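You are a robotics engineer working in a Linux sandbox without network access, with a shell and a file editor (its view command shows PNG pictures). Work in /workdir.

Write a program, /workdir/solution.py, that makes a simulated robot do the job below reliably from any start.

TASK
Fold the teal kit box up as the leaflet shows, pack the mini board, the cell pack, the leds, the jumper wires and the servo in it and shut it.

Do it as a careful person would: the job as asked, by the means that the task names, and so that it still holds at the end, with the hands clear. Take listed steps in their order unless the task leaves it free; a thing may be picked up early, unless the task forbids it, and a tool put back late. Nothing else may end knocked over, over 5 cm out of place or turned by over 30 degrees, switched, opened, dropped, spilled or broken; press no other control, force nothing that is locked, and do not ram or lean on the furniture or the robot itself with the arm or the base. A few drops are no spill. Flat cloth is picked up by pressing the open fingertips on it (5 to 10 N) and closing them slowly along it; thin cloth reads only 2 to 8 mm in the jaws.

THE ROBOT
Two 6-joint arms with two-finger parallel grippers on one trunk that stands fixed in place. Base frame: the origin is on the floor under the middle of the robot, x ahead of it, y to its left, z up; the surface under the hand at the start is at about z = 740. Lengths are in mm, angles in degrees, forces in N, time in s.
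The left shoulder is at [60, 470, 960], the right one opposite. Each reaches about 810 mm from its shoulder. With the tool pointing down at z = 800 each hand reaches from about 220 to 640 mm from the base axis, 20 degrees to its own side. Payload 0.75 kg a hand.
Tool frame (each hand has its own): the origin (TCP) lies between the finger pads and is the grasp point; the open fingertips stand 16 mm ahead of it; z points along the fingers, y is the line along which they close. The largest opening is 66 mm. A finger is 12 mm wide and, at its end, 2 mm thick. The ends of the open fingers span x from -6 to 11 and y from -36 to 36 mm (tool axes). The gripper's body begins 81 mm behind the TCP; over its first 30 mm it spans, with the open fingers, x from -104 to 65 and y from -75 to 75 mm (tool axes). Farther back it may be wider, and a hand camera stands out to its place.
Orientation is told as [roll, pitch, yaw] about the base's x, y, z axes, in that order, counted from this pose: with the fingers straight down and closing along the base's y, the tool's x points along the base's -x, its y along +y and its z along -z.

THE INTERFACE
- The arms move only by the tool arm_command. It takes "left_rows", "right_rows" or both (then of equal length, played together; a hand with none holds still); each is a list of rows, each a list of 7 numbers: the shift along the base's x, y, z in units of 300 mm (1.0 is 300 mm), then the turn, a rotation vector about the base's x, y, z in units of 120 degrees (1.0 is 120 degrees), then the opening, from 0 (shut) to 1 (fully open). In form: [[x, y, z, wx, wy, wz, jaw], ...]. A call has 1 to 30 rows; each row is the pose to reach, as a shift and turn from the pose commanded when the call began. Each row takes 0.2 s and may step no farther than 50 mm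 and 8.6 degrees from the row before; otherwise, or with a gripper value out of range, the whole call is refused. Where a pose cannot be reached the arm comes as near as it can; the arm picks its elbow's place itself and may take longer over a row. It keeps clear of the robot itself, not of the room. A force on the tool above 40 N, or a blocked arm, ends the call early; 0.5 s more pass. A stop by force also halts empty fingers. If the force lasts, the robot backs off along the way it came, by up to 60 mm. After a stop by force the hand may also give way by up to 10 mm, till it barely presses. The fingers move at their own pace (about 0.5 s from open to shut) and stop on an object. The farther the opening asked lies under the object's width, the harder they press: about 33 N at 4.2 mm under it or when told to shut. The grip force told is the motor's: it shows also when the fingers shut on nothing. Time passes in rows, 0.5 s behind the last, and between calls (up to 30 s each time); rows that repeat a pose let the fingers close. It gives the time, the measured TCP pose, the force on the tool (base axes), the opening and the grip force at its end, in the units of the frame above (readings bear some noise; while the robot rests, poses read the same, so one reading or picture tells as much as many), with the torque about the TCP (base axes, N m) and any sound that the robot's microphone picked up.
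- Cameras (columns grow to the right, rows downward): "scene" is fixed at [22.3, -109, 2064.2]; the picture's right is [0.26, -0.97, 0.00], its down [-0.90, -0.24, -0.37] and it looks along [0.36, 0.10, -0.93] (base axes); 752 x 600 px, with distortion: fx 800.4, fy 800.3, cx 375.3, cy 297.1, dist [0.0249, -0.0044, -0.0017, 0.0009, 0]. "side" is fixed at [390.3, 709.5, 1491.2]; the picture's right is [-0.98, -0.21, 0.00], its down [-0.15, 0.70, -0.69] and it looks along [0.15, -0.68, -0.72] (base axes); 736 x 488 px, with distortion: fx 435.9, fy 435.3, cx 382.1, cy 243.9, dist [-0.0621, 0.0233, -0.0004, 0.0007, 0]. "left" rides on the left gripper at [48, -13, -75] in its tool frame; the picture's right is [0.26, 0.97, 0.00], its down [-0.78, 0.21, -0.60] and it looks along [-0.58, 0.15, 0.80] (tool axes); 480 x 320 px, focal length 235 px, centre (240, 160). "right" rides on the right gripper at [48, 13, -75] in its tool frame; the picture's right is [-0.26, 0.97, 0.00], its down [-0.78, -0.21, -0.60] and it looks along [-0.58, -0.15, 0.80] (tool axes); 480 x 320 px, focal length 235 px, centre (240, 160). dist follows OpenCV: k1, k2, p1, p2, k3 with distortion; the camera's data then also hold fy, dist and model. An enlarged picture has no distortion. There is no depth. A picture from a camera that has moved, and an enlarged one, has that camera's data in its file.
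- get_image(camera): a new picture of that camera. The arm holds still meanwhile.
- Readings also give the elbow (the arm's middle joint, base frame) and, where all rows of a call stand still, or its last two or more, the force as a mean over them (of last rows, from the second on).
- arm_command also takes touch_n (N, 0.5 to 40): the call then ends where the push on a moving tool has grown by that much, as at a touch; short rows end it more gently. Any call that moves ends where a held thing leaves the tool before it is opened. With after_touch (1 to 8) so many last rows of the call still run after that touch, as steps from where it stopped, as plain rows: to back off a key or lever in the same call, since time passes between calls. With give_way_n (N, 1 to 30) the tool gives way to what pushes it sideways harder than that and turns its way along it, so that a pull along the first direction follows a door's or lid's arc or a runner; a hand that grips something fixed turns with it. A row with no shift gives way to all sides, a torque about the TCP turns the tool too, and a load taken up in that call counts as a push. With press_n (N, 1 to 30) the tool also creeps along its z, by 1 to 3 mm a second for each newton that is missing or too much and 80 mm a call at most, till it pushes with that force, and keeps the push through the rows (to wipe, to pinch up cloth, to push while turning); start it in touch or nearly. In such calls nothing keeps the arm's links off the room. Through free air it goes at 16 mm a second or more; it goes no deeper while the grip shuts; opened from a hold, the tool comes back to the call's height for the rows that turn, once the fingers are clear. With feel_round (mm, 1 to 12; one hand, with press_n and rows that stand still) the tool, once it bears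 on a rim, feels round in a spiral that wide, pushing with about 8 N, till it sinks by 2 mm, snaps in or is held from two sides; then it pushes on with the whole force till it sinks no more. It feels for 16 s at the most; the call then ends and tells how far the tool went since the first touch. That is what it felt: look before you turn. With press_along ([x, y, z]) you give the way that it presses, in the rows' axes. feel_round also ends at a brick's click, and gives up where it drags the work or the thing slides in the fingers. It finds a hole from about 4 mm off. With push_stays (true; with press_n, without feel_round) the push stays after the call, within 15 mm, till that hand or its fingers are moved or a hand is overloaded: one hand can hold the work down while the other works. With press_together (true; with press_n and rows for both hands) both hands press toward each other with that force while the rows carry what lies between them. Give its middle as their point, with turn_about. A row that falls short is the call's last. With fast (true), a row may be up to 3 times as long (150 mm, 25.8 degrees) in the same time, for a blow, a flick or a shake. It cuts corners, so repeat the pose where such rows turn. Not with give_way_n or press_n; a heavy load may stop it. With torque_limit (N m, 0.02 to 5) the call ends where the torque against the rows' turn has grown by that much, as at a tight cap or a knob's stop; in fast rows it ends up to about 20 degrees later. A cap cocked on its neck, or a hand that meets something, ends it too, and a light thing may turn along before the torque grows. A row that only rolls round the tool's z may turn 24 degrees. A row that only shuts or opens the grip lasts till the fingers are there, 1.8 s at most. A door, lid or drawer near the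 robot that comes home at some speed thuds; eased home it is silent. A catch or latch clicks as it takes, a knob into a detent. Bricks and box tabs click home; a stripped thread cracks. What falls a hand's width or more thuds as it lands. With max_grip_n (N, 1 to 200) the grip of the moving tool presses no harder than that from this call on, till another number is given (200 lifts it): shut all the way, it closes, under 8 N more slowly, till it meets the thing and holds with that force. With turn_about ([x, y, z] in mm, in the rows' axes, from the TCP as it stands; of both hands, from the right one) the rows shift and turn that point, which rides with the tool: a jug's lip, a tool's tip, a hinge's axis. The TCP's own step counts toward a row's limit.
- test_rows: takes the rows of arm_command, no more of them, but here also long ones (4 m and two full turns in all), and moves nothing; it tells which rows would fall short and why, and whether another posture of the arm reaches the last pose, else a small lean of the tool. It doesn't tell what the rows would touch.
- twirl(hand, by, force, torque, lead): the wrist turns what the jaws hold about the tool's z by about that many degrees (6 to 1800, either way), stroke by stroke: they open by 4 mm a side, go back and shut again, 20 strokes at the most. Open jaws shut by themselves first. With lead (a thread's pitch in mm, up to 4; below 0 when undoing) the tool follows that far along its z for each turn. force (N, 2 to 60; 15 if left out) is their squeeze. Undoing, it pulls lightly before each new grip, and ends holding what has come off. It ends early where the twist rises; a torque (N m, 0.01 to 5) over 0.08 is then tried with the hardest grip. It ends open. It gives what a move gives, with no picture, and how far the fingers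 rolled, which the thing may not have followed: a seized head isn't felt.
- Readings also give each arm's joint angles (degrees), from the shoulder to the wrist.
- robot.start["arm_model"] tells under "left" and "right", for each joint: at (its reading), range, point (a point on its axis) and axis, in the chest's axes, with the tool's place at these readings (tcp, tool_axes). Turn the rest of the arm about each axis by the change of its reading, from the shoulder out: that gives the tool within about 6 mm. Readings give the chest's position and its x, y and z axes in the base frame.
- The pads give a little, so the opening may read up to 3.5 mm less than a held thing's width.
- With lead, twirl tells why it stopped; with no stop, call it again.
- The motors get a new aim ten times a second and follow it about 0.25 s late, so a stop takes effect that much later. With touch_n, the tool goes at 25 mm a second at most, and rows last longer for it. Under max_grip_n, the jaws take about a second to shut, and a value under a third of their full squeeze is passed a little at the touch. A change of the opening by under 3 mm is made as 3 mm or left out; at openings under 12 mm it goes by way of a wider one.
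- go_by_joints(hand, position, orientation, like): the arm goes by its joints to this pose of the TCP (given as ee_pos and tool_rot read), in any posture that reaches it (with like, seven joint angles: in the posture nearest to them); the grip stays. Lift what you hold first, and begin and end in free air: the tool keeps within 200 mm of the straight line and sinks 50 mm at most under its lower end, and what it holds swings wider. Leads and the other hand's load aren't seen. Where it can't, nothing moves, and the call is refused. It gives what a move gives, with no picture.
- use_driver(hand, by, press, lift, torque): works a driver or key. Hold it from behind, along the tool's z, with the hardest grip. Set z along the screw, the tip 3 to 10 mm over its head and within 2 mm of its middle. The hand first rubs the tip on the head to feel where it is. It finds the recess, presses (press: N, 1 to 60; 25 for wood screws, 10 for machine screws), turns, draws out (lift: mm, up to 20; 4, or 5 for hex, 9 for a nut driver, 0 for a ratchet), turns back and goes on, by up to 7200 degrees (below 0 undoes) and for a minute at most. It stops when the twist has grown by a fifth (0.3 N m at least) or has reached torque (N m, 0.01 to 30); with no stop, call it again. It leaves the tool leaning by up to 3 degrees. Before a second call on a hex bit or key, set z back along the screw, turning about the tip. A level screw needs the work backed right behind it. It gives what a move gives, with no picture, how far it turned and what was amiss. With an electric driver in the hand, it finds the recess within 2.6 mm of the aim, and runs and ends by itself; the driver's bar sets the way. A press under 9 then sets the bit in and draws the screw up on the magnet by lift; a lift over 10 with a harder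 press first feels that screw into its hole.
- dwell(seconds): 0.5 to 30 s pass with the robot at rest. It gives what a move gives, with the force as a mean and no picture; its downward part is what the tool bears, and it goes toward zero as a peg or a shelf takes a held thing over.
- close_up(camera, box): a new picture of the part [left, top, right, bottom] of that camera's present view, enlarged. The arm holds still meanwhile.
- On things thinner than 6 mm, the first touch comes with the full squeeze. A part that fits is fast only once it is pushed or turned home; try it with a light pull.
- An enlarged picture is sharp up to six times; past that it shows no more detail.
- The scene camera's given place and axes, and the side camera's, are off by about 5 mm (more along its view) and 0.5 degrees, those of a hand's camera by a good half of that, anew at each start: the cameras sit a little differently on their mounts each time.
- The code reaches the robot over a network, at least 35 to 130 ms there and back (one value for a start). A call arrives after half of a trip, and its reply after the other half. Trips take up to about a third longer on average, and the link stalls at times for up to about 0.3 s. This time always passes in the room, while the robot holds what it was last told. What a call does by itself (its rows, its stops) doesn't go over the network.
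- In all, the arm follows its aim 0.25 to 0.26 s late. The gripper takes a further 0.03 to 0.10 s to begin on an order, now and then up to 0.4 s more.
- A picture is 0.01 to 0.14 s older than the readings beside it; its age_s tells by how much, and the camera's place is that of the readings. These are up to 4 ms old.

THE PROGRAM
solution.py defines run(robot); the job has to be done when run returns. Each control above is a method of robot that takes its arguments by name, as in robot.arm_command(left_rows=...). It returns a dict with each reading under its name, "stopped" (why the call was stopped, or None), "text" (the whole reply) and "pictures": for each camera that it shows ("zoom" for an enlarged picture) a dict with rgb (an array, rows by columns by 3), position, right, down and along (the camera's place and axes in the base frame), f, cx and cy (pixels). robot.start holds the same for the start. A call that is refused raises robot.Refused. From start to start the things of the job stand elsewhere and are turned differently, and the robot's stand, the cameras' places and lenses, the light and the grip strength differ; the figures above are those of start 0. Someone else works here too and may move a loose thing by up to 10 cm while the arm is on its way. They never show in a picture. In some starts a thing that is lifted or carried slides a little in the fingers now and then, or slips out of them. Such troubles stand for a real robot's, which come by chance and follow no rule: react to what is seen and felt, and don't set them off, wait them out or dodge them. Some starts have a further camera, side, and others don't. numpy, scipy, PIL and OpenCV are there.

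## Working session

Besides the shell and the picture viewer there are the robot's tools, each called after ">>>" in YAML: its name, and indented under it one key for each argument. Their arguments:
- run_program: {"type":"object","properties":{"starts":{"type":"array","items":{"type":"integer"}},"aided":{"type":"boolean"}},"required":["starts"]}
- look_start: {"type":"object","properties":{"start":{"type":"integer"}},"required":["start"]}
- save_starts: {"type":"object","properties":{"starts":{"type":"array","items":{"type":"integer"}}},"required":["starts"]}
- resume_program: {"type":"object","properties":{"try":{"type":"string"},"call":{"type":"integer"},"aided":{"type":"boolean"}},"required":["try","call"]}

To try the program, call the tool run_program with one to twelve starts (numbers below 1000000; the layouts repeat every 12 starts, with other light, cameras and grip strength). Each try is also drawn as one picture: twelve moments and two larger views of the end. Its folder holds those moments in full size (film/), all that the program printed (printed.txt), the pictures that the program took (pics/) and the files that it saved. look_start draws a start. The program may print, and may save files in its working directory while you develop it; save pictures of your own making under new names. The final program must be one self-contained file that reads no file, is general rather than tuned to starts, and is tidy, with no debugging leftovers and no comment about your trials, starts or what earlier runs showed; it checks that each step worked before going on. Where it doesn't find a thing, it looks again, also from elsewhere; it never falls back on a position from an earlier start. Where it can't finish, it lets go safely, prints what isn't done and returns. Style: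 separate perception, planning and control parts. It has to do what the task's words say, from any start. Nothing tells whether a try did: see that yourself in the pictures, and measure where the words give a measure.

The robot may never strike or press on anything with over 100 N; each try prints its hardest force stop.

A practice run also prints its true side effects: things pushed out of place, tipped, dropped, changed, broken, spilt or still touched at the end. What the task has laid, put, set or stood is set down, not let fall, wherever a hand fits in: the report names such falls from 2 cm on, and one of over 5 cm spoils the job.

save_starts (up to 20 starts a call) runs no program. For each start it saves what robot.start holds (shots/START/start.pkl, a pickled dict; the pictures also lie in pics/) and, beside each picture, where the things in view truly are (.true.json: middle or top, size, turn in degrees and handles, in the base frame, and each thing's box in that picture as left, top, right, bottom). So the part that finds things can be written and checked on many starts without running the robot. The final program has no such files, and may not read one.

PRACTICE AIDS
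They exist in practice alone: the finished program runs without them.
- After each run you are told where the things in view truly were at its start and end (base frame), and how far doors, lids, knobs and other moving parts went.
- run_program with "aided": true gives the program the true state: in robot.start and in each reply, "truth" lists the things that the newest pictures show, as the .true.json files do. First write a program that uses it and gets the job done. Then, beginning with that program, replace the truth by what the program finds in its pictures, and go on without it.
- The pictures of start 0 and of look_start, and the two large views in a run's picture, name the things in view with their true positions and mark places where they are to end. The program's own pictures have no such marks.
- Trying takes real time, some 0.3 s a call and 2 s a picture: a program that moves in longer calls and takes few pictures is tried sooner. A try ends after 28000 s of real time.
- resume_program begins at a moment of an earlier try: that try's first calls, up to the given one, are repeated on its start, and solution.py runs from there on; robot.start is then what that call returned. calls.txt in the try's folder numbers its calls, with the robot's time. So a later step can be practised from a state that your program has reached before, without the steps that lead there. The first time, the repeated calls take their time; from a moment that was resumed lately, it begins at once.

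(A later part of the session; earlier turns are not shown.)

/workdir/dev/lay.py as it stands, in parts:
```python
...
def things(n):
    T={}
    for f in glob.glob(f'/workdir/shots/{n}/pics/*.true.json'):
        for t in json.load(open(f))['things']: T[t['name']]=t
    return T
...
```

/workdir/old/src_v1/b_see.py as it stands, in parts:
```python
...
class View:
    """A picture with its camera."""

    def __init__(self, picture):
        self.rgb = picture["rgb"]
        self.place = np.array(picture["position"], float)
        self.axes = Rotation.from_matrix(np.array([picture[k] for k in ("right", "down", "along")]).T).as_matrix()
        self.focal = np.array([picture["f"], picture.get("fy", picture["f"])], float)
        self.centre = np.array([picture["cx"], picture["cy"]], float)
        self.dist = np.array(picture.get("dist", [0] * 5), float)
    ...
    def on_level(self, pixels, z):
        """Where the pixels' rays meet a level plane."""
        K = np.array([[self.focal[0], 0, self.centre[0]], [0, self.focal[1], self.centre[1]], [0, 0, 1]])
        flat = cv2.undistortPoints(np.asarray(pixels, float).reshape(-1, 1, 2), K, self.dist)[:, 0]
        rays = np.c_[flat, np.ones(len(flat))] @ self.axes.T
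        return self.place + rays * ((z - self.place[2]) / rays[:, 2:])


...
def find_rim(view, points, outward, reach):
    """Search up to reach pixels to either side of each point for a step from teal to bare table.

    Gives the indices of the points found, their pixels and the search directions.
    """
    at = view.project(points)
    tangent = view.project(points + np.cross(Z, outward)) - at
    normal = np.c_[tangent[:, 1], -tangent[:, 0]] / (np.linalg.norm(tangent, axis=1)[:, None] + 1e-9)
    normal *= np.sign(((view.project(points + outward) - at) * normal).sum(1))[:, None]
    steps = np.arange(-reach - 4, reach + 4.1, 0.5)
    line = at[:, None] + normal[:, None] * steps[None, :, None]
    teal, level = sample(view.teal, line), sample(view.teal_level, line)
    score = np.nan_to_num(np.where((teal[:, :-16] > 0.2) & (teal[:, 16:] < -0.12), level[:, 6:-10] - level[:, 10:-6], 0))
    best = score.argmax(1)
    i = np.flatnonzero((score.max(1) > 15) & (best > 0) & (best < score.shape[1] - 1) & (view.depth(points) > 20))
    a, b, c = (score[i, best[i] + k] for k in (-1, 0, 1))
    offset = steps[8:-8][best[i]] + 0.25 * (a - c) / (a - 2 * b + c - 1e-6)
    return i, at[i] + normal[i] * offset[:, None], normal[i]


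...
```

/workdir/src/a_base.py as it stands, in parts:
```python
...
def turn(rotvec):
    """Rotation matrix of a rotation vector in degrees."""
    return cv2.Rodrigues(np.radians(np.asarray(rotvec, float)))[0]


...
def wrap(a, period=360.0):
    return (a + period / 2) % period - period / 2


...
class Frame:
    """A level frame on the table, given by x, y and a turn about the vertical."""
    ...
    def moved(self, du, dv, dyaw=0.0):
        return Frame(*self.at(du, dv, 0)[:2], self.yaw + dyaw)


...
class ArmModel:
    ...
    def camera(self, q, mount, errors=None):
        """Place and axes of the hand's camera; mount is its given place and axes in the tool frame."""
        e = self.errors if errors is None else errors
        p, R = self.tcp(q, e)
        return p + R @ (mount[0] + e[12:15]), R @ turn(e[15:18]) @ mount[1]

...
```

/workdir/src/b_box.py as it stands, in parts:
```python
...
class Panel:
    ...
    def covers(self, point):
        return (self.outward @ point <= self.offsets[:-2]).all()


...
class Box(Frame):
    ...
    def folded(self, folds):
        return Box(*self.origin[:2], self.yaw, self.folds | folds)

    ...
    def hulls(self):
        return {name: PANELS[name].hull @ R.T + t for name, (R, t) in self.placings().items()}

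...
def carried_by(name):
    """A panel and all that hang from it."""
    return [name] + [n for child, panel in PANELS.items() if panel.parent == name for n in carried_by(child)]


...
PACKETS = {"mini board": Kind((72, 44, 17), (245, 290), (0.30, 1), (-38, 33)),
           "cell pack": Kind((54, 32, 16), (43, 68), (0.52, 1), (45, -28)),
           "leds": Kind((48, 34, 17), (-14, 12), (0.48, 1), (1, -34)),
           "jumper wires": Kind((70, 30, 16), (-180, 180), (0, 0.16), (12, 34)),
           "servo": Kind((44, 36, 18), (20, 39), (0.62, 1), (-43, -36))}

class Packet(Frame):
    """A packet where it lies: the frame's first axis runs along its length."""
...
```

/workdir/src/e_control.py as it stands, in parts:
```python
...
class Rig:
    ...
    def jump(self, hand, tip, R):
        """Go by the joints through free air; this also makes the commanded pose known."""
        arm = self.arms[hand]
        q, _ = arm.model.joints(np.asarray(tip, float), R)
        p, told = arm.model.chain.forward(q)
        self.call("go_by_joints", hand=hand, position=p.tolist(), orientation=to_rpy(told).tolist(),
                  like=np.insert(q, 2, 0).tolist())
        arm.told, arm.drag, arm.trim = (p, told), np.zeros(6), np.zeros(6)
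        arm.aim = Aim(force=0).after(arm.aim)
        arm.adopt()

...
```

View /tmp/a.png

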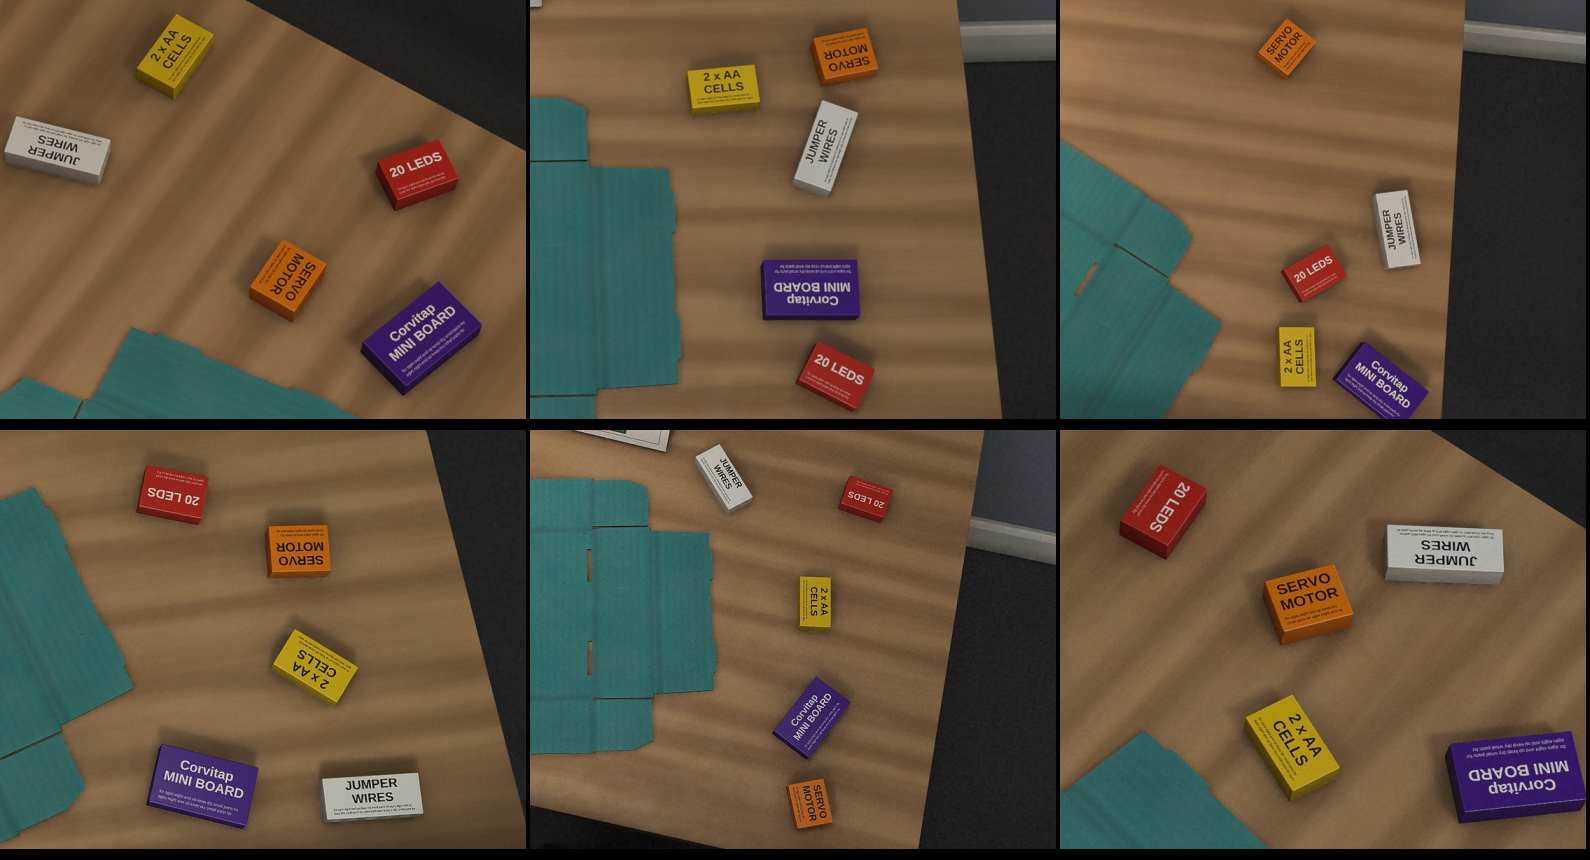

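```bash
cd /workdir && cat > src/c_see.py <<'E'

# ======================================================================== perception

class View:
    """A picture with its camera."""

    def __init__(self, picture):
        self.rgb = picture["rgb"]
        self.place = np.array(picture["position"], float)
        self.axes = Rotation.from_matrix(np.array([picture[k] for k in ("right", "down", "along")]).T).as_matrix()
        self.given = self.place, self.axes
        self.focal = np.array([picture["f"], picture.get("fy", picture["f"])], float)
        self.centre = np.array([picture["cx"], picture["cy"]], float)
        self.dist = np.array(picture.get("dist", [0] * 5), float)
        smooth = cv2.GaussianBlur(self.rgb.astype(np.float32), (0, 0), 0.7)
        self.hue, self.saturation, self.value = cv2.split(cv2.cvtColor(smooth / 255, cv2.COLOR_RGB2HSV))
        self.teal_level = smooth @ np.float32([-2, 1, 1])
        self.teal = self.teal_level / (smooth.sum(-1) + 30)
        self.card = np.clip((self.teal - 0.03) / 0.2, 0, 1)

    def correct(self, pivot, errors):
        """Tilt the camera about a point (two angles) and lift it."""
        R = turn([errors[0], errors[1], 0])
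        self.place = pivot + R @ (self.given[0] - pivot) + errors[2] * Z
        self.axes = R @ self.given[1]

    def depth(self, points):
        return (np.asarray(points, float) - self.place) @ self.axes[:, 2]

    def scale(self, point):
        """Pixels per millimetre at a point."""
        return self.focal[0] / self.depth(point)

    def project(self, points):
        d = (np.asarray(points, float) - self.place) @ self.axes
        z = np.maximum(d[..., 2], 1e-3)
        x, y, k = d[..., 0] / z, d[..., 1] / z, self.dist
        r = np.minimum(x * x + y * y, 2.5)
        g = 1 + r * (k[0] + r * (k[1] + r * k[4]))
        return np.stack([x * g + 2 * k[2] * x * y + k[3] * (r + 2 * x * x),
                         y * g + k[2] * (r + 2 * y * y) + 2 * k[3] * x * y], -1) * self.focal + self.centre

    def rays(self, pixels):
        flat = (np.asarray(pixels, float).reshape(-1, 2) - self.centre) / self.focal
        if self.dist.any():
            flat = cv2.undistortPoints(flat[:, None], np.eye(3), self.dist)[:, 0]
        return np.c_[flat, np.ones(len(flat))] @ self.axes.T

    def on_level(self, pixels, z):
        """Where the pixels' rays meet a level plane."""
        rays = self.rays(pixels)
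        return self.place + rays * ((z - self.place[2]) / rays[:, 2:])

    def across(self, points, along):
        """The pixels of points on an edge, and the edge's unit normals in the picture."""
        at = self.project(points)
        tangent = self.project(points + along) - at
        return at, np.c_[tangent[:, 1], -tangent[:, 0]] / (np.linalg.norm(tangent, axis=1)[:, None] + 1e-9)

    def coloured(self, hue, saturation):
        middle, half = (hue[0] + hue[1]) / 2, (hue[1] - hue[0]) / 2
        return ((np.abs(wrap(self.hue - middle)) <= half) & (self.value > 0.08)
                & (self.saturation >= saturation[0]) & (self.saturation <= saturation[1]))

    def wood(self):
        return self.coloured((18, 43), (0.22, 0.64))

    def hide(self, balls):
        """Mark as unknown what is grey within these balls (middle, radius): the robot's arms."""
        near = np.zeros(self.card.shape, np.uint8)
        for middle, radius in balls:
            if self.depth(middle) > radius:
                cv2.circle(near, np.clip(self.project(middle), -9999, 9999).astype(int).tolist(),
                           int(radius * self.scale(middle)), 1, -1)
        width = 3 + 2 * int(2 * self.scale(TABLE * Z + 400 * X))
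        grey = cv2.morphologyEx(near & (np.abs(self.teal) < 0.14), cv2.MORPH_OPEN, np.ones((width, width)))
        self.card[cv2.dilate(grey, np.ones((width, width))) > 0] = np.nan


def sample(image, pixels):
    pixels = np.clip(pixels, -9999, 9999).astype(np.float32)
    return cv2.remap(image, pixels[..., 0], pixels[..., 1], cv2.INTER_LINEAR,
                     borderMode=cv2.BORDER_CONSTANT, borderValue=(np.nan,) * 4)


def robust_fit(residuals, x, spread, scale, rounds=2):
    """Gauss-Newton with outliers weighed down and a prior of the given spread about zero."""
    prior = 1 / np.asarray(spread, float) ** 2
    for _ in range(rounds):
        r = residuals(x)
        J = np.array([(residuals(x + 1e-3 * e) - r) / 1e-3 for e in np.eye(len(x))]).T
        w = 1 / (1 + (r / scale) ** 2) / max(1.0, scale) ** 2
        x = x - np.linalg.solve(J.T @ (J * w[:, None]) + np.diag(prior), J.T @ (w * r) + prior * x)
    return x, residuals(x)


class Plan:
    """A top view of the table in square cells: rows along x, columns along y."""

    CELL = 4.0
    CORNER = np.array([60.0, -680.0])
    SHAPE = (220, 370)
    POINTS = np.concatenate([CORNER + CELL * np.stack(np.indices(SHAPE), -1), np.full(SHAPE + (1,), TABLE)], -1)

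    @classmethod
    def cells(cls, points):
        return (np.asarray(points)[..., :2] - cls.CORNER) / cls.CELL

    @classmethod
    def read(cls, grid, points):
        i = np.clip(np.round(cls.cells(points)).astype(int), 0, np.array(cls.SHAPE) - 1)
        return grid[i[..., 0], i[..., 1]]

    @classmethod
    def covered(cls, hulls):
        """The cells under the convex hulls of these sets of points."""
        grid = np.zeros(cls.SHAPE, np.uint8)
        for points in hulls:
            corners = np.round(cls.cells(points)[:, ::-1] * 16).astype(np.int32)
            cv2.fillConvexPoly(grid, cv2.convexHull(corners), 1, shift=4)
        return grid > 0

    @classmethod
    def seen(cls, view, image):
        return np.nan_to_num(sample(image.astype(np.float32), view.project(cls.POINTS)))

    @classmethod
    def distance(cls, grid):
        """For each cell, how far it is to the nearest marked one."""
        return cv2.distanceTransform((~grid).astype(np.uint8), cv2.DIST_L2, 5) * cls.CELL


def cast(origin, rays, placings, depth=None, printed=None):
    """For each ray: how far it gets, and whether it ends on printed card (not on a cut edge or the table)."""
    depth = np.full(len(rays), np.inf) if depth is None else depth.copy()
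    printed = np.zeros(len(rays), bool) if printed is None else printed.copy()
    for name, (R, t) in placings.items():
        panel = PANELS[name]
        gaps = panel.offsets - panel.normals @ R.T @ (origin - t)
        slopes = panel.normals @ R.T @ rays.T + 1e-12
        reach = gaps[:, None] / slopes
        entries = np.where(slopes < 0, reach, -np.inf)
        entry = entries.max(0)
        hit = np.flatnonzero((entry < np.where(slopes > 0, reach, np.inf).min(0)) & (entry < depth))
        depth[hit], printed[hit] = entry[hit], panel.printed[entries[:, hit].argmax(0)]
    return depth, printed


RIMS = {name: panel.rim() for name, panel in PANELS.items()}


def rim_points(box):
    return np.vstack([RIMS[name][0] @ R.T + t for name, (R, t) in box.placings().items()])


def match_edges(view, box, reach):
    """Slide the expected look of each piece of edge across the picture, by up to reach mm.

    Gives the indices of the rim points found, their pixels, the search directions and how many were expected.
    """
    placings, step, half = box.placings(), 0.5 * view.scale(box.origin), 8
    along = np.vstack([np.cross(Z, RIMS[name][1]) @ R.T for name, (R, _) in placings.items()])
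    at, normal = view.across(rim_points(box), along)

    def lines(i, n):
        return at[i, None] + normal[i, None] * step * np.arange(-n, n + 1)[None, :, None]

    expected = cast(view.place, view.rays(lines(slice(None), half)), placings)[1].reshape(len(at), -1).astype(np.float32)
    i = np.flatnonzero((expected.sum(1) >= 4) & (expected[:, 3:-3].sum(1) <= 2 * half - 8)
                       & np.isfinite(sample(view.card, lines(slice(None), half))).all(1))
    if not len(i):
        return i, at[i], normal[i], 0
    n = int(reach * 2)
    seen = np.lib.stride_tricks.sliding_window_view(sample(view.card, lines(i, half + n)), 2 * half + 1, 1)
    wanted = cv2.GaussianBlur(expected[i], (5, 1), 1.0, borderType=cv2.BORDER_REPLICATE)
    cost = np.nan_to_num(((seen - wanted[:, None]) ** 2).sum(2), nan=2 * half)
    best = cost.argmin(1)
    k = np.flatnonzero((cost.min(1) < 1.6) & (best > 0) & (best < 2 * n))
    a, b, c = (cost[k, best[k] + j] for j in (-1, 0, 1))
    offset = step * (best[k] - n + 0.5 * (a - c) / (a - 2 * b + c + 1e-6))
    return i[k], at[i[k]] + normal[i[k]] * offset[:, None], normal[i[k]], len(i)


def fit_box(view, box, spreads, reaches, camera=False):
    """Fit the box's place, the folds named in spreads and, if asked, the camera's tilt and height to its edges.

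    Gives the box, the share of its edges that agree, and the camera's errors.
    """
    def guess(x):
        if camera:
            view.correct(box.origin, x[-3:])
        return box.put(box.moved(*x[:3])).folded({name: box[name] + d for name, d in zip(spreads, x[3:])})

    def residuals(x):
        return ((view.project(rim_points(guess(x))[i]) - pixels) * normals).sum(1) / view.scale(box.origin)

    spread = [20, 20, 10, *spreads.values()] + [0.3, 0.3, 8] * camera
    x = np.zeros(len(spread))
    for reach in reaches:
        i, pixels, normals, expected = match_edges(view, guess(x), reach)
        if len(i) < 25:
            return box, 0.0, np.zeros(3)
        x, misses = robust_fit(residuals, x, spread, max(0.4, reach / 5))
    return guess(x), (np.abs(misses) < 1.2).sum() / expected, x[-3:]


def search_box(view, box, turns):
    """The place at which the box's silhouette, turned by one of these angles, best covers what is teal."""
    seen = Plan.seen(view, np.nan_to_num(view.card, nan=0.5) - 0.5)
    spectrum = np.fft.rfft2(seen, (512, 512))
    found = []
    for angle in turns:
        trial = box.put(box.moved(0, 0, angle))
        shadow = Plan.covered(view.on_level(view.project(h), TABLE) for h in trial.hulls().values())
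        score = np.fft.irfft2(spectrum * np.fft.rfft2(shadow, (512, 512)).conj())
        shift = wrap(np.array(np.unravel_index(score.argmax(), score.shape)), 512) * Plan.CELL
        found.append((score.max() - 0.2 * shadow.sum(), *(box.origin[:2] + shift), wrap(trial.yaw)))
    return box.put(Frame(*max(found)[1:]))


def scan_fold(view, box, name, angles):
    """The box with one fold at that one of the angles which looks most like the picture."""
    moving = carried_by(name)
    swept = np.vstack([box.folded({name: a}).hulls()[n] for a in angles[::6] for n in moving])
    corners = view.project(swept)
    low, high = corners.min(0) - 5, corners.max(0) + 5
    pixels = low + (high - low) * np.random.default_rng(0).random((120, 120, 2))
    seen = sample(view.card, pixels).ravel()
    rays, seen = view.rays(pixels)[np.isfinite(seen)], seen[np.isfinite(seen)]
    rest = cast(view.place, rays, {n: p for n, p in box.placings().items() if n not in moving})

    def mismatch(angle):
        placings = box.folded({name: angle}).placings()
        return np.abs(cast(view.place, rays, {n: placings[n] for n in moving}, *rest)[1] - seen).sum()

    return box.folded({name: float(min(angles, key=mismatch))})


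def find_packet(view, name, level=0.0):
    """The packet of this name lying flat at a height over the table, or None."""
    kind = PACKETS[name]
    mask = view.coloured(kind.hue, kind.saturation)
    if kind.saturation[0] == 0:
        mask &= view.value > 0.8 * np.median(np.r_[view.value[view.wood() | (view.teal > 0.2)], 0.5])
    mask = cv2.morphologyEx(mask.astype(np.uint8), cv2.MORPH_OPEN, np.ones((2, 2)), anchor=(0, 0))
    mask = cv2.morphologyEx(np.roll(mask, (1, 1), (0, 1)), cv2.MORPH_CLOSE, np.ones((3, 3)))
    ways = np.array([[cos(a), sin(a)] for a in range(0, 360, 10)]).T
    top, found = TABLE + level + kind.size[2], []
    for contour in cv2.findContours(mask, cv2.RETR_EXTERNAL, cv2.CHAIN_APPROX_SIMPLE)[0]:
        pixels = cv2.convexHull(contour)[:, 0].astype(float)
        if len(pixels) < 4 or cv2.contourArea(contour) < 0.6 * cv2.contourArea(pixels.astype(np.float32)):
            continue
        (x, y), (a, b), angle = cv2.minAreaRect(view.on_level(pixels, top)[:, :2].astype(np.float32))
        if not 0.7 < a * b / kind.size[:2].prod() < 2.2:
            continue
        scale, extent = view.scale([x, y, top]), (pixels @ ways).max(0) + 0.5
        for yaw in (angle, angle + 90):
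            def guess(d):
                return Packet(name, x + d[0], y + d[1], yaw + d[2], level)

            def residuals(d):
                return ((view.project(guess(d).points()) @ ways).max(0) - extent) / scale

            d, misses = robust_fit(residuals, np.zeros(3), [15, 15, 20], 2.0, rounds=4)
            found.append((np.sqrt(np.mean(misses ** 2)), guess(d)))
    miss, packet = min(found, key=lambda f: f[0], default=(np.inf, None))
    return packet if miss < 3.5 else None


class Table:
    """The table top and the other things on it, as one picture shows them."""

    def __init__(self, view, own):
        """own: the hulls of the job's things, which are not counted as other things."""
        wood = Plan.seen(view, view.wood()) > 0.5
        _, labels, stats, _ = cv2.connectedComponentsWithStats(
            cv2.morphologyEx(wood.astype(np.uint8), cv2.MORPH_OPEN, np.ones((3, 3))))
        large = 1 + np.flatnonzero(stats[1:, cv2.CC_STAT_AREA] > 300)
        self.top = Plan.covered([Plan.POINTS[np.isin(labels, large)]])
        self.inside = Plan.distance(~self.top)
        shadows = Plan.covered(view.on_level(view.project(h), TABLE) for h in own)
        other = (self.inside > 10) & ~wood & (Plan.distance(shadows) > 7)
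        other = cv2.morphologyEx(other.astype(np.uint8), cv2.MORPH_OPEN, np.ones((2, 2)))
        _, labels, stats, _ = cv2.connectedComponentsWithStats(other)
        self.other = other > 0
        self.tall = self.other & (stats[:, cv2.CC_STAT_AREA] > 600)[labels]


def find_rim(view, points, outward, reach):
    """Search up to reach pixels to either side of each point for a step from teal to bare table.

    Gives the indices of the points found, their pixels and the search directions.
    """
    at, normal = view.across(points, np.cross(Z, outward))
    normal *= np.sign(((view.project(points + outward) - at) * normal).sum(1))[:, None]
    steps = np.arange(-reach - 4, reach + 4.1, 0.5)
    line = at[:, None] + normal[:, None] * steps[None, :, None]
    teal, level = sample(view.teal, line), sample(view.teal_level, line)
    on_rim = (teal[:, :-16] > 0.2) & (teal[:, 16:] < -0.12)
    score = np.nan_to_num(np.where(on_rim, level[:, 6:-10] - level[:, 10:-6], 0))
    best = score.argmax(1)
    i = np.flatnonzero((score.max(1) > 15) & (best > 0) & (best < score.shape[1] - 1) & (view.depth(points) > 20))
    a, b, c = (score[i, best[i] + k] for k in (-1, 0, 1))
    offset = steps[8:-8][best[i]] + 0.25 * (a - c) / (a - 2 * b + c - 1e-6)
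    return i, at[i] + normal[i] * offset[:, None], normal[i]


def blank_rim(box):
    """Points on the upper rim of the flat blank, with their outward normals."""
    points, normals = (np.vstack([rim[k] for rim in RIMS.values()]) for k in (0, 1))
    free = [not any(panel.covers(p[:2]) for panel in PANELS.values()) for p in points + 4 * normals]
    return box.at(points[free] + CARD / 2 * Z), box.dir(normals[free])


def calibrate_arm(model, shots):
    """Fit an arm's errors to hand pictures (view, joints, mount, box) of the flat blank.

    Gives the number of rim points that agree, and the median miss in pixels.
    """
    rims = [blank_rim(box) for *_, box in shots]

    def place(errors):
        for view, q, mount, _ in shots:
            view.place, view.axes = model.camera(q, mount, errors)

    def residuals(errors):
        place(errors)
        return np.concatenate([((shot[0].project(points[i]) - pixel) * normal).sum(1)
                               for shot, (points, _), (i, pixel, normal) in zip(shots, rims, found)])

    for reach in (45, 35, 24, 14, 8, 5, 4):
        place(model.errors)
        found = [find_rim(shot[0], *rim, reach) for shot, rim in zip(shots, rims)]
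        model.errors, misses = robust_fit(residuals, model.errors, model.SPREAD / 2, max(0.7, reach / 6))
    return int((np.abs(misses) < 1.5).sum()), np.median(np.r_[np.abs(misses), 9])
E
cat > dev/load.py <<'E'
import glob,pickle,json,time,os,sys
for _f in sorted(glob.glob('/workdir/src/[a-y]*.py')): exec(compile(open(_f).read(),_f,'exec'))
np.set_printoptions(precision=1,suppress=True,linewidth=200)
def pic(f):
    j=json.load(open(f[:-4]+'.json'));j['rgb']=cv2.imread(f)[...,::-1].copy();return j
def overlay(view,box,k=1):
    im=view.rgb.copy();im[np.isnan(view.card)]//=3
    px=np.stack(np.meshgrid(np.arange(im.shape[1]),np.arange(im.shape[0])),-1)
    m=cast(view.place,view.rays(px),box.placings())[1].reshape(im.shape[:2]).astype(np.uint8)
    im[cv2.morphologyEx(m,cv2.MORPH_GRADIENT,np.ones((2,2)))>0]=(255,0,255);return im
E
cat > /tmp/t.py <<'E'
import sys; sys.path.insert(0,'/workdir/dev')
from load import *
ims=[]
for f in sorted(glob.glob('/workdir/runs/043*/pics.pkl')):
    P=pickle.load(open(f,'rb'));T={t['name']:t for t in P['truth']};t0=time.time()
    v=View(P['scene']);b=search_box(v,Box(400,0,0),range(-180,180,6));b=search_box(v,b,np.arange(-4,5,1.));t1=time.time()
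    z=View(P['box']);b2,q,cam=fit_box(z,b,{},(12,6,3,2),True);t2=time.time()
    print(f[14:26],b.origin[:2],b.yaw,'->',b2.origin[:2],round(b2.yaw,2),round(q,2),cam*[10,10,1],'true',T['teal kit box']['centre'][:2],T['teal kit box']['yaw'],round(t1-t0,2),round(t2-t1,2))
    off=b2.origin-T['teal kit box']['centre'];own=list(b2.hulls().values())
    for vv in(v,View(P['items'])):
        vv.correct(b.origin,cam);o=''
        for n in PACKETS:
            p=find_packet(vv,n)
            if p and n in T: o+=f" {n[:3]} {(p.origin-T[n]['centre']-off)[:2]} {wrap(p.yaw-T[n]['yaw'],180):.0f}"
            else: o+=f' {n[:3]} {p and p.origin}'
            if p: own.append(p.points())
        print('   ',o)
    tb=Table(v,own);im=np.zeros(Plan.SHAPE+(3,),np.uint8);im[tb.top]=(90,70,50);im[tb.other]=(255,255,0);im[tb.tall]=(255,0,0);im[Plan.covered(own)]=(0,160,160);ims.append(im[::-1,::-1])
cv2.imwrite('/tmp/a.png',np.vstack([np.hstack(ims[:3]),np.hstack(ims[3:])])[...,::-1])
for n in range(12):
    v=View(pickle.load(open(f'/workdir/shots/{n}/start.pkl','rb'))['pictures']['scene']);print(n,[k for k in PACKETS if not find_packet(v,k)],end=' ')
E
python3 /tmp/t.py
```

```text
043_start12/ [460.  68.] 9.0 -> [460.9  71.3] 9.19 0.75 [ 3.7  1.6 -3.6] true [443.0, 68.0] 9.0 0.32 0.09
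     min [2.8 0.4] 1 cel None led [ 3.8 -0.9] 0 jum None ser [ 2.6 -2.1] -2
     min [ 2.2 -1.3] 0 cel None led [ 3.1 -0.7] 1 jum None ser [ 1.7 -0.5] -0
043_start13/ [388.  64.] 0.0 -> [386.5  65.1] -0.15 0.93 [-3.6 -5.1 -1.7] true [393.0, 57.0] 0.0 0.33 0.09
     min [2.5 0.5] 0 cel [2.7 1.3] 1 led [ 3.3 -0.1] 1 jum [2.7 0.8] 1 ser [4.2 0.7] -1
     min [ 2.6 -0.1] -0 cel [2.1 1. ] 1 led [ 2.5 -0.3] 1 jum [2.8 0.2] 1 ser [3.3 0.8] -0
043_start14/ [344.  20.] -27.0 -> [344.6  22.3] -26.75 0.84 [ 4.3 -2.6  5.3] true [349.0, 37.0] -27.0 0.31 0.18
     min [-0.1 -0.2] -0 cel [ 0.3 -1.1] -1 led [1. 0.] 2 jum None ser [ 1.8 -0.7] 2
     min [-0.3 -1. ] -0 cel [ 0.2 -1.7] -1 led [ 0.7 -0.5] 1 jum [ 0.9 -1.8] -1 ser [ 1.1 -1.3] 1
043_start15/ [416. -12.] 14.0 -> [412.9 -12.4] 14.35 0.89 [ 1.7 -2.7 -7.8] true [418.0, -10.0] 15.0 0.46 0.18
     min [-1.3  1.1] 1 cel [-1.4  0.6] -0 led [-1.1  0.2] -1 jum [-0.8  1.5] -0 ser [-0.4 -0.1] -1
     min [-1.7  0.6] -0 cel [-2.   0.7] 0 led [-1.6 -0.2] 1 jum [-1.3  0.7] -1 ser [-1.5 -0.2] -1
043_start16/ [436. 108.] 13.0 -> [437.1 106.7] 13.58 0.94 [ 0.7 -3.7  3.5] true [438.0, 108.0] 13.0 0.34 0.19
     min [1.3 0.6] 0 cel [2.4 0.4] 1 led [2.5 0.6] 1 jum [0.8 0.8] -0 ser [1.8 0. ] -1
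     min [ 1.3 -0.1] 1 cel [ 2.1 -0.3] 1 led [ 2.3 -0.3] 1 jum [1.8 0.5] -0 ser [ 1.5 -0.8] -1
043_start17/ [480.  52.] -9.0 -> [478.4  51.3] -8.93 0.93 [ 1.6 -3.1 -0.1] true [485.0, 54.0] -9.0 0.37 0.11
     min [-0.6  1.9] -1 cel [ 0.  -1.6] -0 led [-0.1 -1.2] -1 jum [-0.8  0.2] 0 ser [ 0.1 -1.1] -1
     min [-1.1  1.1] -0 cel [-1.1 -0.6] -1 led [-1.3 -1. ] -0 jum [-1.3 -0.6] -1 ser [-1.1 -0.1] -1
0 ['jumper wires'] 1 [] 2 [] 3 [] 4 ['jumper wires'] 5 ['jumper wires'] 6 [] 7 [] 8 [] 9 [] 10 [] 11 [] 
```

View /tmp/a.png

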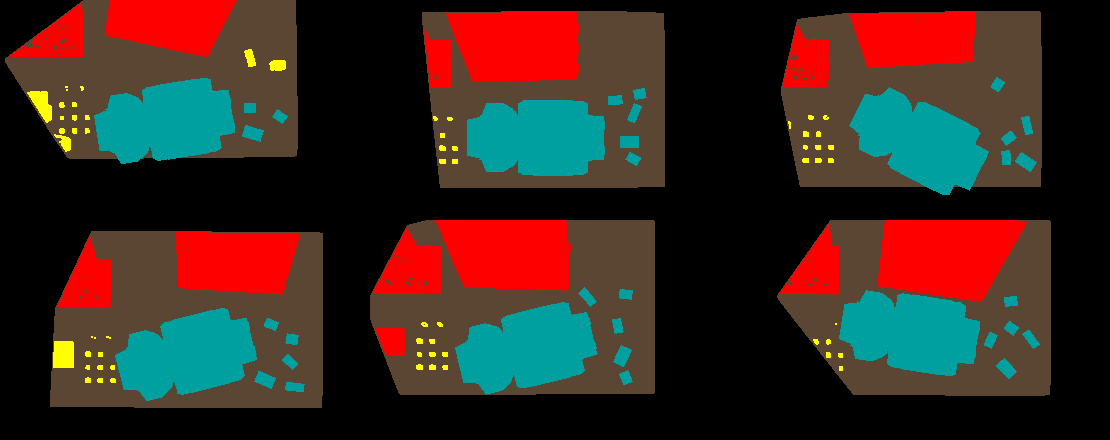

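```bash
cd /workdir && python3 - <<'E'
s=open('src/c_see.py').read()
s=s.replace('''        self.hue, self.saturation, self.value = cv2.split(cv2.cvtColor(smooth / 255, cv2.COLOR_RGB2HSV))
''','''        self.hue, self.saturation, self.value = cv2.split(cv2.cvtColor(smooth / 255, cv2.COLOR_RGB2HSV))
        wood = smooth[self.coloured((15, 48), (0.22, 0.7))]
        if len(wood) > 0.05 * self.hue.size:
            balanced = smooth * (WOOD_COLOUR / np.median(wood, 0))
            self.hue, self.saturation, self.value = cv2.split(cv2.cvtColor(balanced, cv2.COLOR_RGB2HSV))
''').replace('''class View:''','''WOOD_COLOUR = np.float32([0.57, 0.45, 0.325])


class View:''')
s=s.replace('''        mask &= view.value > 0.8 * np.median(np.r_[view.value[view.wood() | (view.teal > 0.2)], 0.5])
    mask = cv2.morphologyEx(mask.astype(np.uint8), cv2.MORPH_OPEN, np.ones((2, 2)), anchor=(0, 0))
    mask = cv2.morphologyEx(np.roll(mask, (1, 1), (0, 1)), cv2.MORPH_CLOSE, np.ones((3, 3)))
''','''        mask &= view.value > 0.42
    mask = cv2.morphologyEx(mask.astype(np.uint8), cv2.MORPH_CLOSE, np.ones((3, 3)))
    contours = cv2.findContours(mask, cv2.RETR_EXTERNAL, cv2.CHAIN_APPROX_SIMPLE)[0]
    mask = cv2.morphologyEx(cv2.drawContours(mask, contours, -1, 1, -1), cv2.MORPH_OPEN, np.ones((3, 3)))
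''').replace("def find_packet(view, name, level=0.0):","def find_packet(view, name, level=0.0):").replace("    return packet if miss < 3.5 else None","    if packet: packet.miss=miss #DEV\n    return packet if miss < 3.5 else None")
open('src/c_see.py','w').write(s)
s=open('src/b_box.py').read()
s=s.replace("(0, 0.16)","(0, 0.2)").replace("(43, 68), (0.52, 1)","(42, 68), (0.55, 1)").replace("(20, 39), (0.62, 1)","(18, 39), (0.61, 1)")
open('src/b_box.py','w').write(s)
E
cat > /tmp/t2.py <<'E'
import sys; sys.path.insert(0,'/workdir/dev')
from load import *
def rep(v,T):
    o='';E=[]
    for n in PACKETS:
        if n not in T: continue
        p=find_packet(v,n)
        if not p: o+=f' [{n} MISSED]';continue
        E.append((p.origin-T[n]['centre'])[:2]);o+=f" {p.miss:.1f}/{wrap(p.yaw-T[n]['yaw'],180):.0f}"
    return o+(f' spread {np.abs(E-np.mean(E,0)).max():.1f}' if E else '')
for f in sorted(glob.glob('/workdir/runs/043*/pics.pkl')):
    P=pickle.load(open(f,'rb'));T={t['name']:t for t in P['truth']};print(f[14:26],rep(View(P['scene']),T),'|',rep(View(P['items']),T))
for n in range(12):
    S=pickle.load(open(f'/workdir/shots/{n}/start.pkl','rb'))['pictures'];o=''
    for c in('scene','right','side'):
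        T={t['name']:t for t in json.load(open(f'/workdir/shots/{n}/pics/000_{c}.true.json'))['things']};o+='|'+rep(View(S[c]),T) if c!='right' else ''
    print(n,o)
E
python3 /tmp/t2.py
```

```text
043_start12/  2.4/0 1.9/0 2.1/-0 2.9/-0 1.0/-2 spread 1.5 |  0.8/0 0.4/1 0.7/0 1.0/-1 0.3/0 spread 1.1
043_start13/  1.6/-0 1.0/-0 1.4/1 1.3/2 0.7/-1 spread 0.8 |  0.8/-0 0.6/0 0.8/1 0.5/1 0.3/-0 spread 1.0
043_start14/  1.7/0 0.7/-0 1.6/0 1.2/-2 1.0/-0 spread 0.7 |  3.1/-0 0.5/-1 1.0/1 0.6/-1 0.4/1 spread 0.6
043_start15/  1.5/-0 0.9/-0 1.6/0 0.8/-1 0.6/-1 spread 1.1 |  0.4/-0 0.4/0 0.5/1 1.1/-1 0.1/-1 spread 0.8
043_start16/  2.4/1 1.1/1 1.9/2 2.2/0 0.8/-4 spread 1.1 |  1.2/1 0.7/1 1.0/1 1.0/0 0.4/-1 spread 0.8
043_start17/  1.9/0 1.3/-1 1.9/-0 1.3/-1 0.9/-1 spread 1.4 |  0.7/-0 0.5/-1 0.6/0 0.6/-0 0.4/-1 spread 0.8
0 | 2.2/-0 1.1/1 1.3/0 1.4/-1 0.8/1 spread 0.8| [mini board MISSED] 3.3/5 [leds MISSED] [jumper wires MISSED] 1.9/-1 spread 1.5
1 | 2.0/0 1.3/2 1.4/-0 1.5/-0 1.0/2 spread 0.9| [mini board MISSED] 1.4/2 [leds MISSED] 3.4/-9 1.0/-4 spread 1.2
2 | 1.7/1 1.0/-0 1.8/-1 0.8/-0 0.9/0 spread 1.8| 3.2/5 3.2/-2 [leds MISSED] [jumper wires MISSED] 1.4/-2 spread 2.5
3 | 1.6/-1 0.8/1 1.5/0 1.9/-0 0.8/-4 spread 0.6| [mini board MISSED] 3.1/2 [leds MISSED] [jumper wires MISSED] 1.9/-2 spread 0.5
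4 | 2.1/1 0.6/2 2.0/3 1.6/1 0.8/-4 spread 1.5| 1.7/3 1.3/-0 1.4/1 1.2/-0 0.7/1 spread 0.9
5 | [mini board MISSED] 1.8/-1 2.9/-1 [jumper wires MISSED] 0.9/-2 spread 0.9| [mini board MISSED] 1.1/-4 2.6/1 2.9/2 0.8/-0 spread 1.7
6 | 1.5/-1 0.6/-3 1.7/0 1.1/-1 1.3/1 spread 1.7| [mini board MISSED] 2.6/1 2.4/4 3.1/4 1.8/-5 spread 1.1
7 | 1.6/-2 1.3/-0 1.5/-0 0.7/0 1.3/-1 spread 2.7| 2.3/-0 1.0/1 1.4/1 1.6/1 1.1/-0 spread 1.2
8 | 1.9/1 1.1/-0 1.2/0 0.9/1 0.9/-1 spread 1.3| [mini board MISSED] 3.2/3 3.1/5 [jumper wires MISSED] [servo MISSED] spread 0.7
9 | 2.4/-0 1.0/0 1.5/-2 1.6/1 1.5/-0 spread 1.0| 3.0/-9 3.3/-3 [leds MISSED] 3.1/-8 0.8/-3 spread 2.0
10 | 1.4/-0 1.0/-1 1.3/-1 0.8/-1 0.4/-1 spread 0.4| [mini board MISSED] 2.1/-0 [leds MISSED] [jumper wires MISSED] 1.2/3 spread 1.1
11 | 2.5/0 1.4/0 2.3/-2 1.7/1 0.9/1 spread 1.2| [mini board MISSED] [cell pack MISSED] [leds MISSED] 2.1/3 1.5/2 spread 1.4
```

```bash
cd /workdir && python3 - <<'E'
s=open('src/c_see.py').read()
s=s.replace("(pixels @ ways).max(0) + 0.5","(pixels @ ways).max(0)").replace(".max(0) - extent) / scale",".max(0) + d[3] - extent) / scale").replace("np.zeros(3), [15, 15, 20], 2.0, rounds=4)","np.zeros(4), [15, 15, 20, 0.4], 2.0, rounds=4)").replace("miss < 3.5","miss < 2.5")
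open('src/c_see.py','w').write(s)
E
python3 /tmp/t2.py | cut -c1-170 | sed -n '1,3p;10,13p'
cat > /tmp/t.py <<'E'
import sys; sys.path.insert(0,'/workdir/dev')
from load import *
tray={n:88. for n in PANELS if 'ear' in n or n in('near wall','far wall')}|{'front wall':90,'wall top':82,'inner wall':97}
cases=[('039_start6/pics/216_zoom.png',Box(385,10,1,tray),['near wall','far wall','near back ear','far back ear','front wall']),
('041_start6/pics/305_zoom.png',Box(396,-134,0,tray|{'near wing':87,'far wing':89,'tuck':51,'back wall':20}),['back wall','lid','near wing','far wing','tuck','near back ear']),
('041_start6/pics/330_zoom.png',Box(396,-134,0,tray|{'near wing':87,'far wing':89,'tuck':31,'back wall':55,'lid':51}),['back wall','lid','tuck']),
('042_start6/pics/338_zoom.png',Box(396,-134,0,tray|{'near wing':88,'far wing':89,'tuck':88,'back wall':90,'lid':90}),['back wall','lid','tuck'])]
ims=[]
for f,b,doubt in cases:
    v=View(pic('/workdir/runs/'+f));t0=time.time()
    b=search_box(v,b,np.arange(-6,7,2));b,q,_=fit_box(v,b,{},(12,6,3));t1=time.time();print(f,b.origin[:2],round(b.yaw,1),round(q,2))
    for n in doubt: b=scan_fold(v,b,n,np.arange(-10,130,1.5))
    print('  scan',{n:b[n] for n in doubt});t2=time.time()
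    b,q,_=fit_box(v,b,{n:4 for n in doubt},(4,2.5));print('  fit',b.origin[:2],round(b.yaw,1),round(q,2),{n:round(b[n],1) for n in doubt},round(t1-t0,2),round(t2-t1,2),round(time.time()-t2,2))
    ims.append(overlay(v,b)[:598])
cv2.imwrite('/tmp/a.png',np.vstack([np.hstack(ims[:2]),np.hstack(ims[2:])])[...,::-1])
E
python3 /tmp/t.py
```

```text
043_start12/  1.1/-1 1.2/-0 1.4/-1 1.7/0 1.0/-2 spread 1.3 |  0.8/0 0.5/1 0.7/1 1.0/-1 0.4/0 spread 1.1
043_start13/  0.9/-0 0.8/-0 1.1/1 0.9/2 0.7/-1 spread 0.9 |  0.8/-0 0.6/0 0.8/1 0.6/1 0.4/-0 spread 1.0
043_start14/  1.2/0 0.7/-0 1.1/2 0.9/-2 1.0/-0 spread 0.6 |  [mini board MISSED] 0.6/-1 0.9/1 0.6/-1 0.5/1 spread 0.6
3 | 0.9/-1 0.7/1 0.8/0 1.4/-1 0.8/-3 spread 0.6| [mini board MISSED] 1.6/-2 1.7/-1 2.1/0 1.5/-1 spread 2.5
4 | 1.3/1 0.6/2 1.3/2 1.0/1 0.8/-5 spread 1.5| 0.9/1 1.0/-0 0.9/0 0.8/0 0.7/1 spread 0.9
5 | 1.8/-1 1.1/-1 1.6/-1 1.5/-1 0.9/-2 spread 1.5| [mini board MISSED] 0.7/-3 1.3/-3 1.5/0 0.8/-0 spread 1.0
6 | 1.0/-1 0.7/-2 1.2/0 1.0/-1 1.3/1 spread 1.7| [mini board MISSED] 1.5/2 0.9/0 1.9/2 1.3/-4 spread 1.1
039_start6/pics/216_zoom.png [403.8   1.9] 2.8 0.66
  scan {'near wall': 87.5, 'far wall': 90.5, 'near back ear': 90.5, 'far back ear': 86.0, 'front wall': 90.5}
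  fit [404.4   1.9] 2.8 0.86 {'near wall': np.float64(87.3), 'far wall': np.float64(90.6), 'near back ear': np.float64(90.5), 'far back ear': np.float64(85.2), 'front wall': np.float64(89.9)} 0.09 0.61 0.04
041_start6/pics/305_zoom.png [ 410.3 -144.6] 0.2 0.62
  scan {'back wall': 30.5, 'lid': -1.0, 'near wing': 86.0, 'far wing': 92.0, 'tuck': 53.0, 'near back ear': 89.0}
  fit [ 410.3 -144.3] 0.3 0.79 {'back wall': np.float64(30.6), 'lid': np.float64(-2.2), 'near wing': np.float64(86.0), 'far wing': np.float64(90.3), 'tuck': np.float64(55.1), 'near back ear': np.float64(89.9)} 0.16 0.91 0.11
041_start6/pics/330_zoom.png [ 410.6 -125.9] 0.2 0.52
  scan {'back wall': 47.0, 'lid': 51.5, 'tuck': 27.5}
  fit [ 410.6 -126.6] 0.2 0.67 {'back wall': np.float64(49.3), 'lid': np.float64(48.9), 'tuck': np.float64(26.1)} 0.09 0.41 0.09
042_start6/pics/338_zoom.png [ 418.2 -134.3] -0.9 0.64
  scan {'back wall': 113.0, 'lid': 74.0, 'tuck': 107.0}
  fit [ 418.3 -135.7] -1.0 0.77 {'back wall': np.float64(111.9), 'lid': np.float64(75.7), 'tuck': np.float64(107.0)} 0.1 0.5 0.09
```

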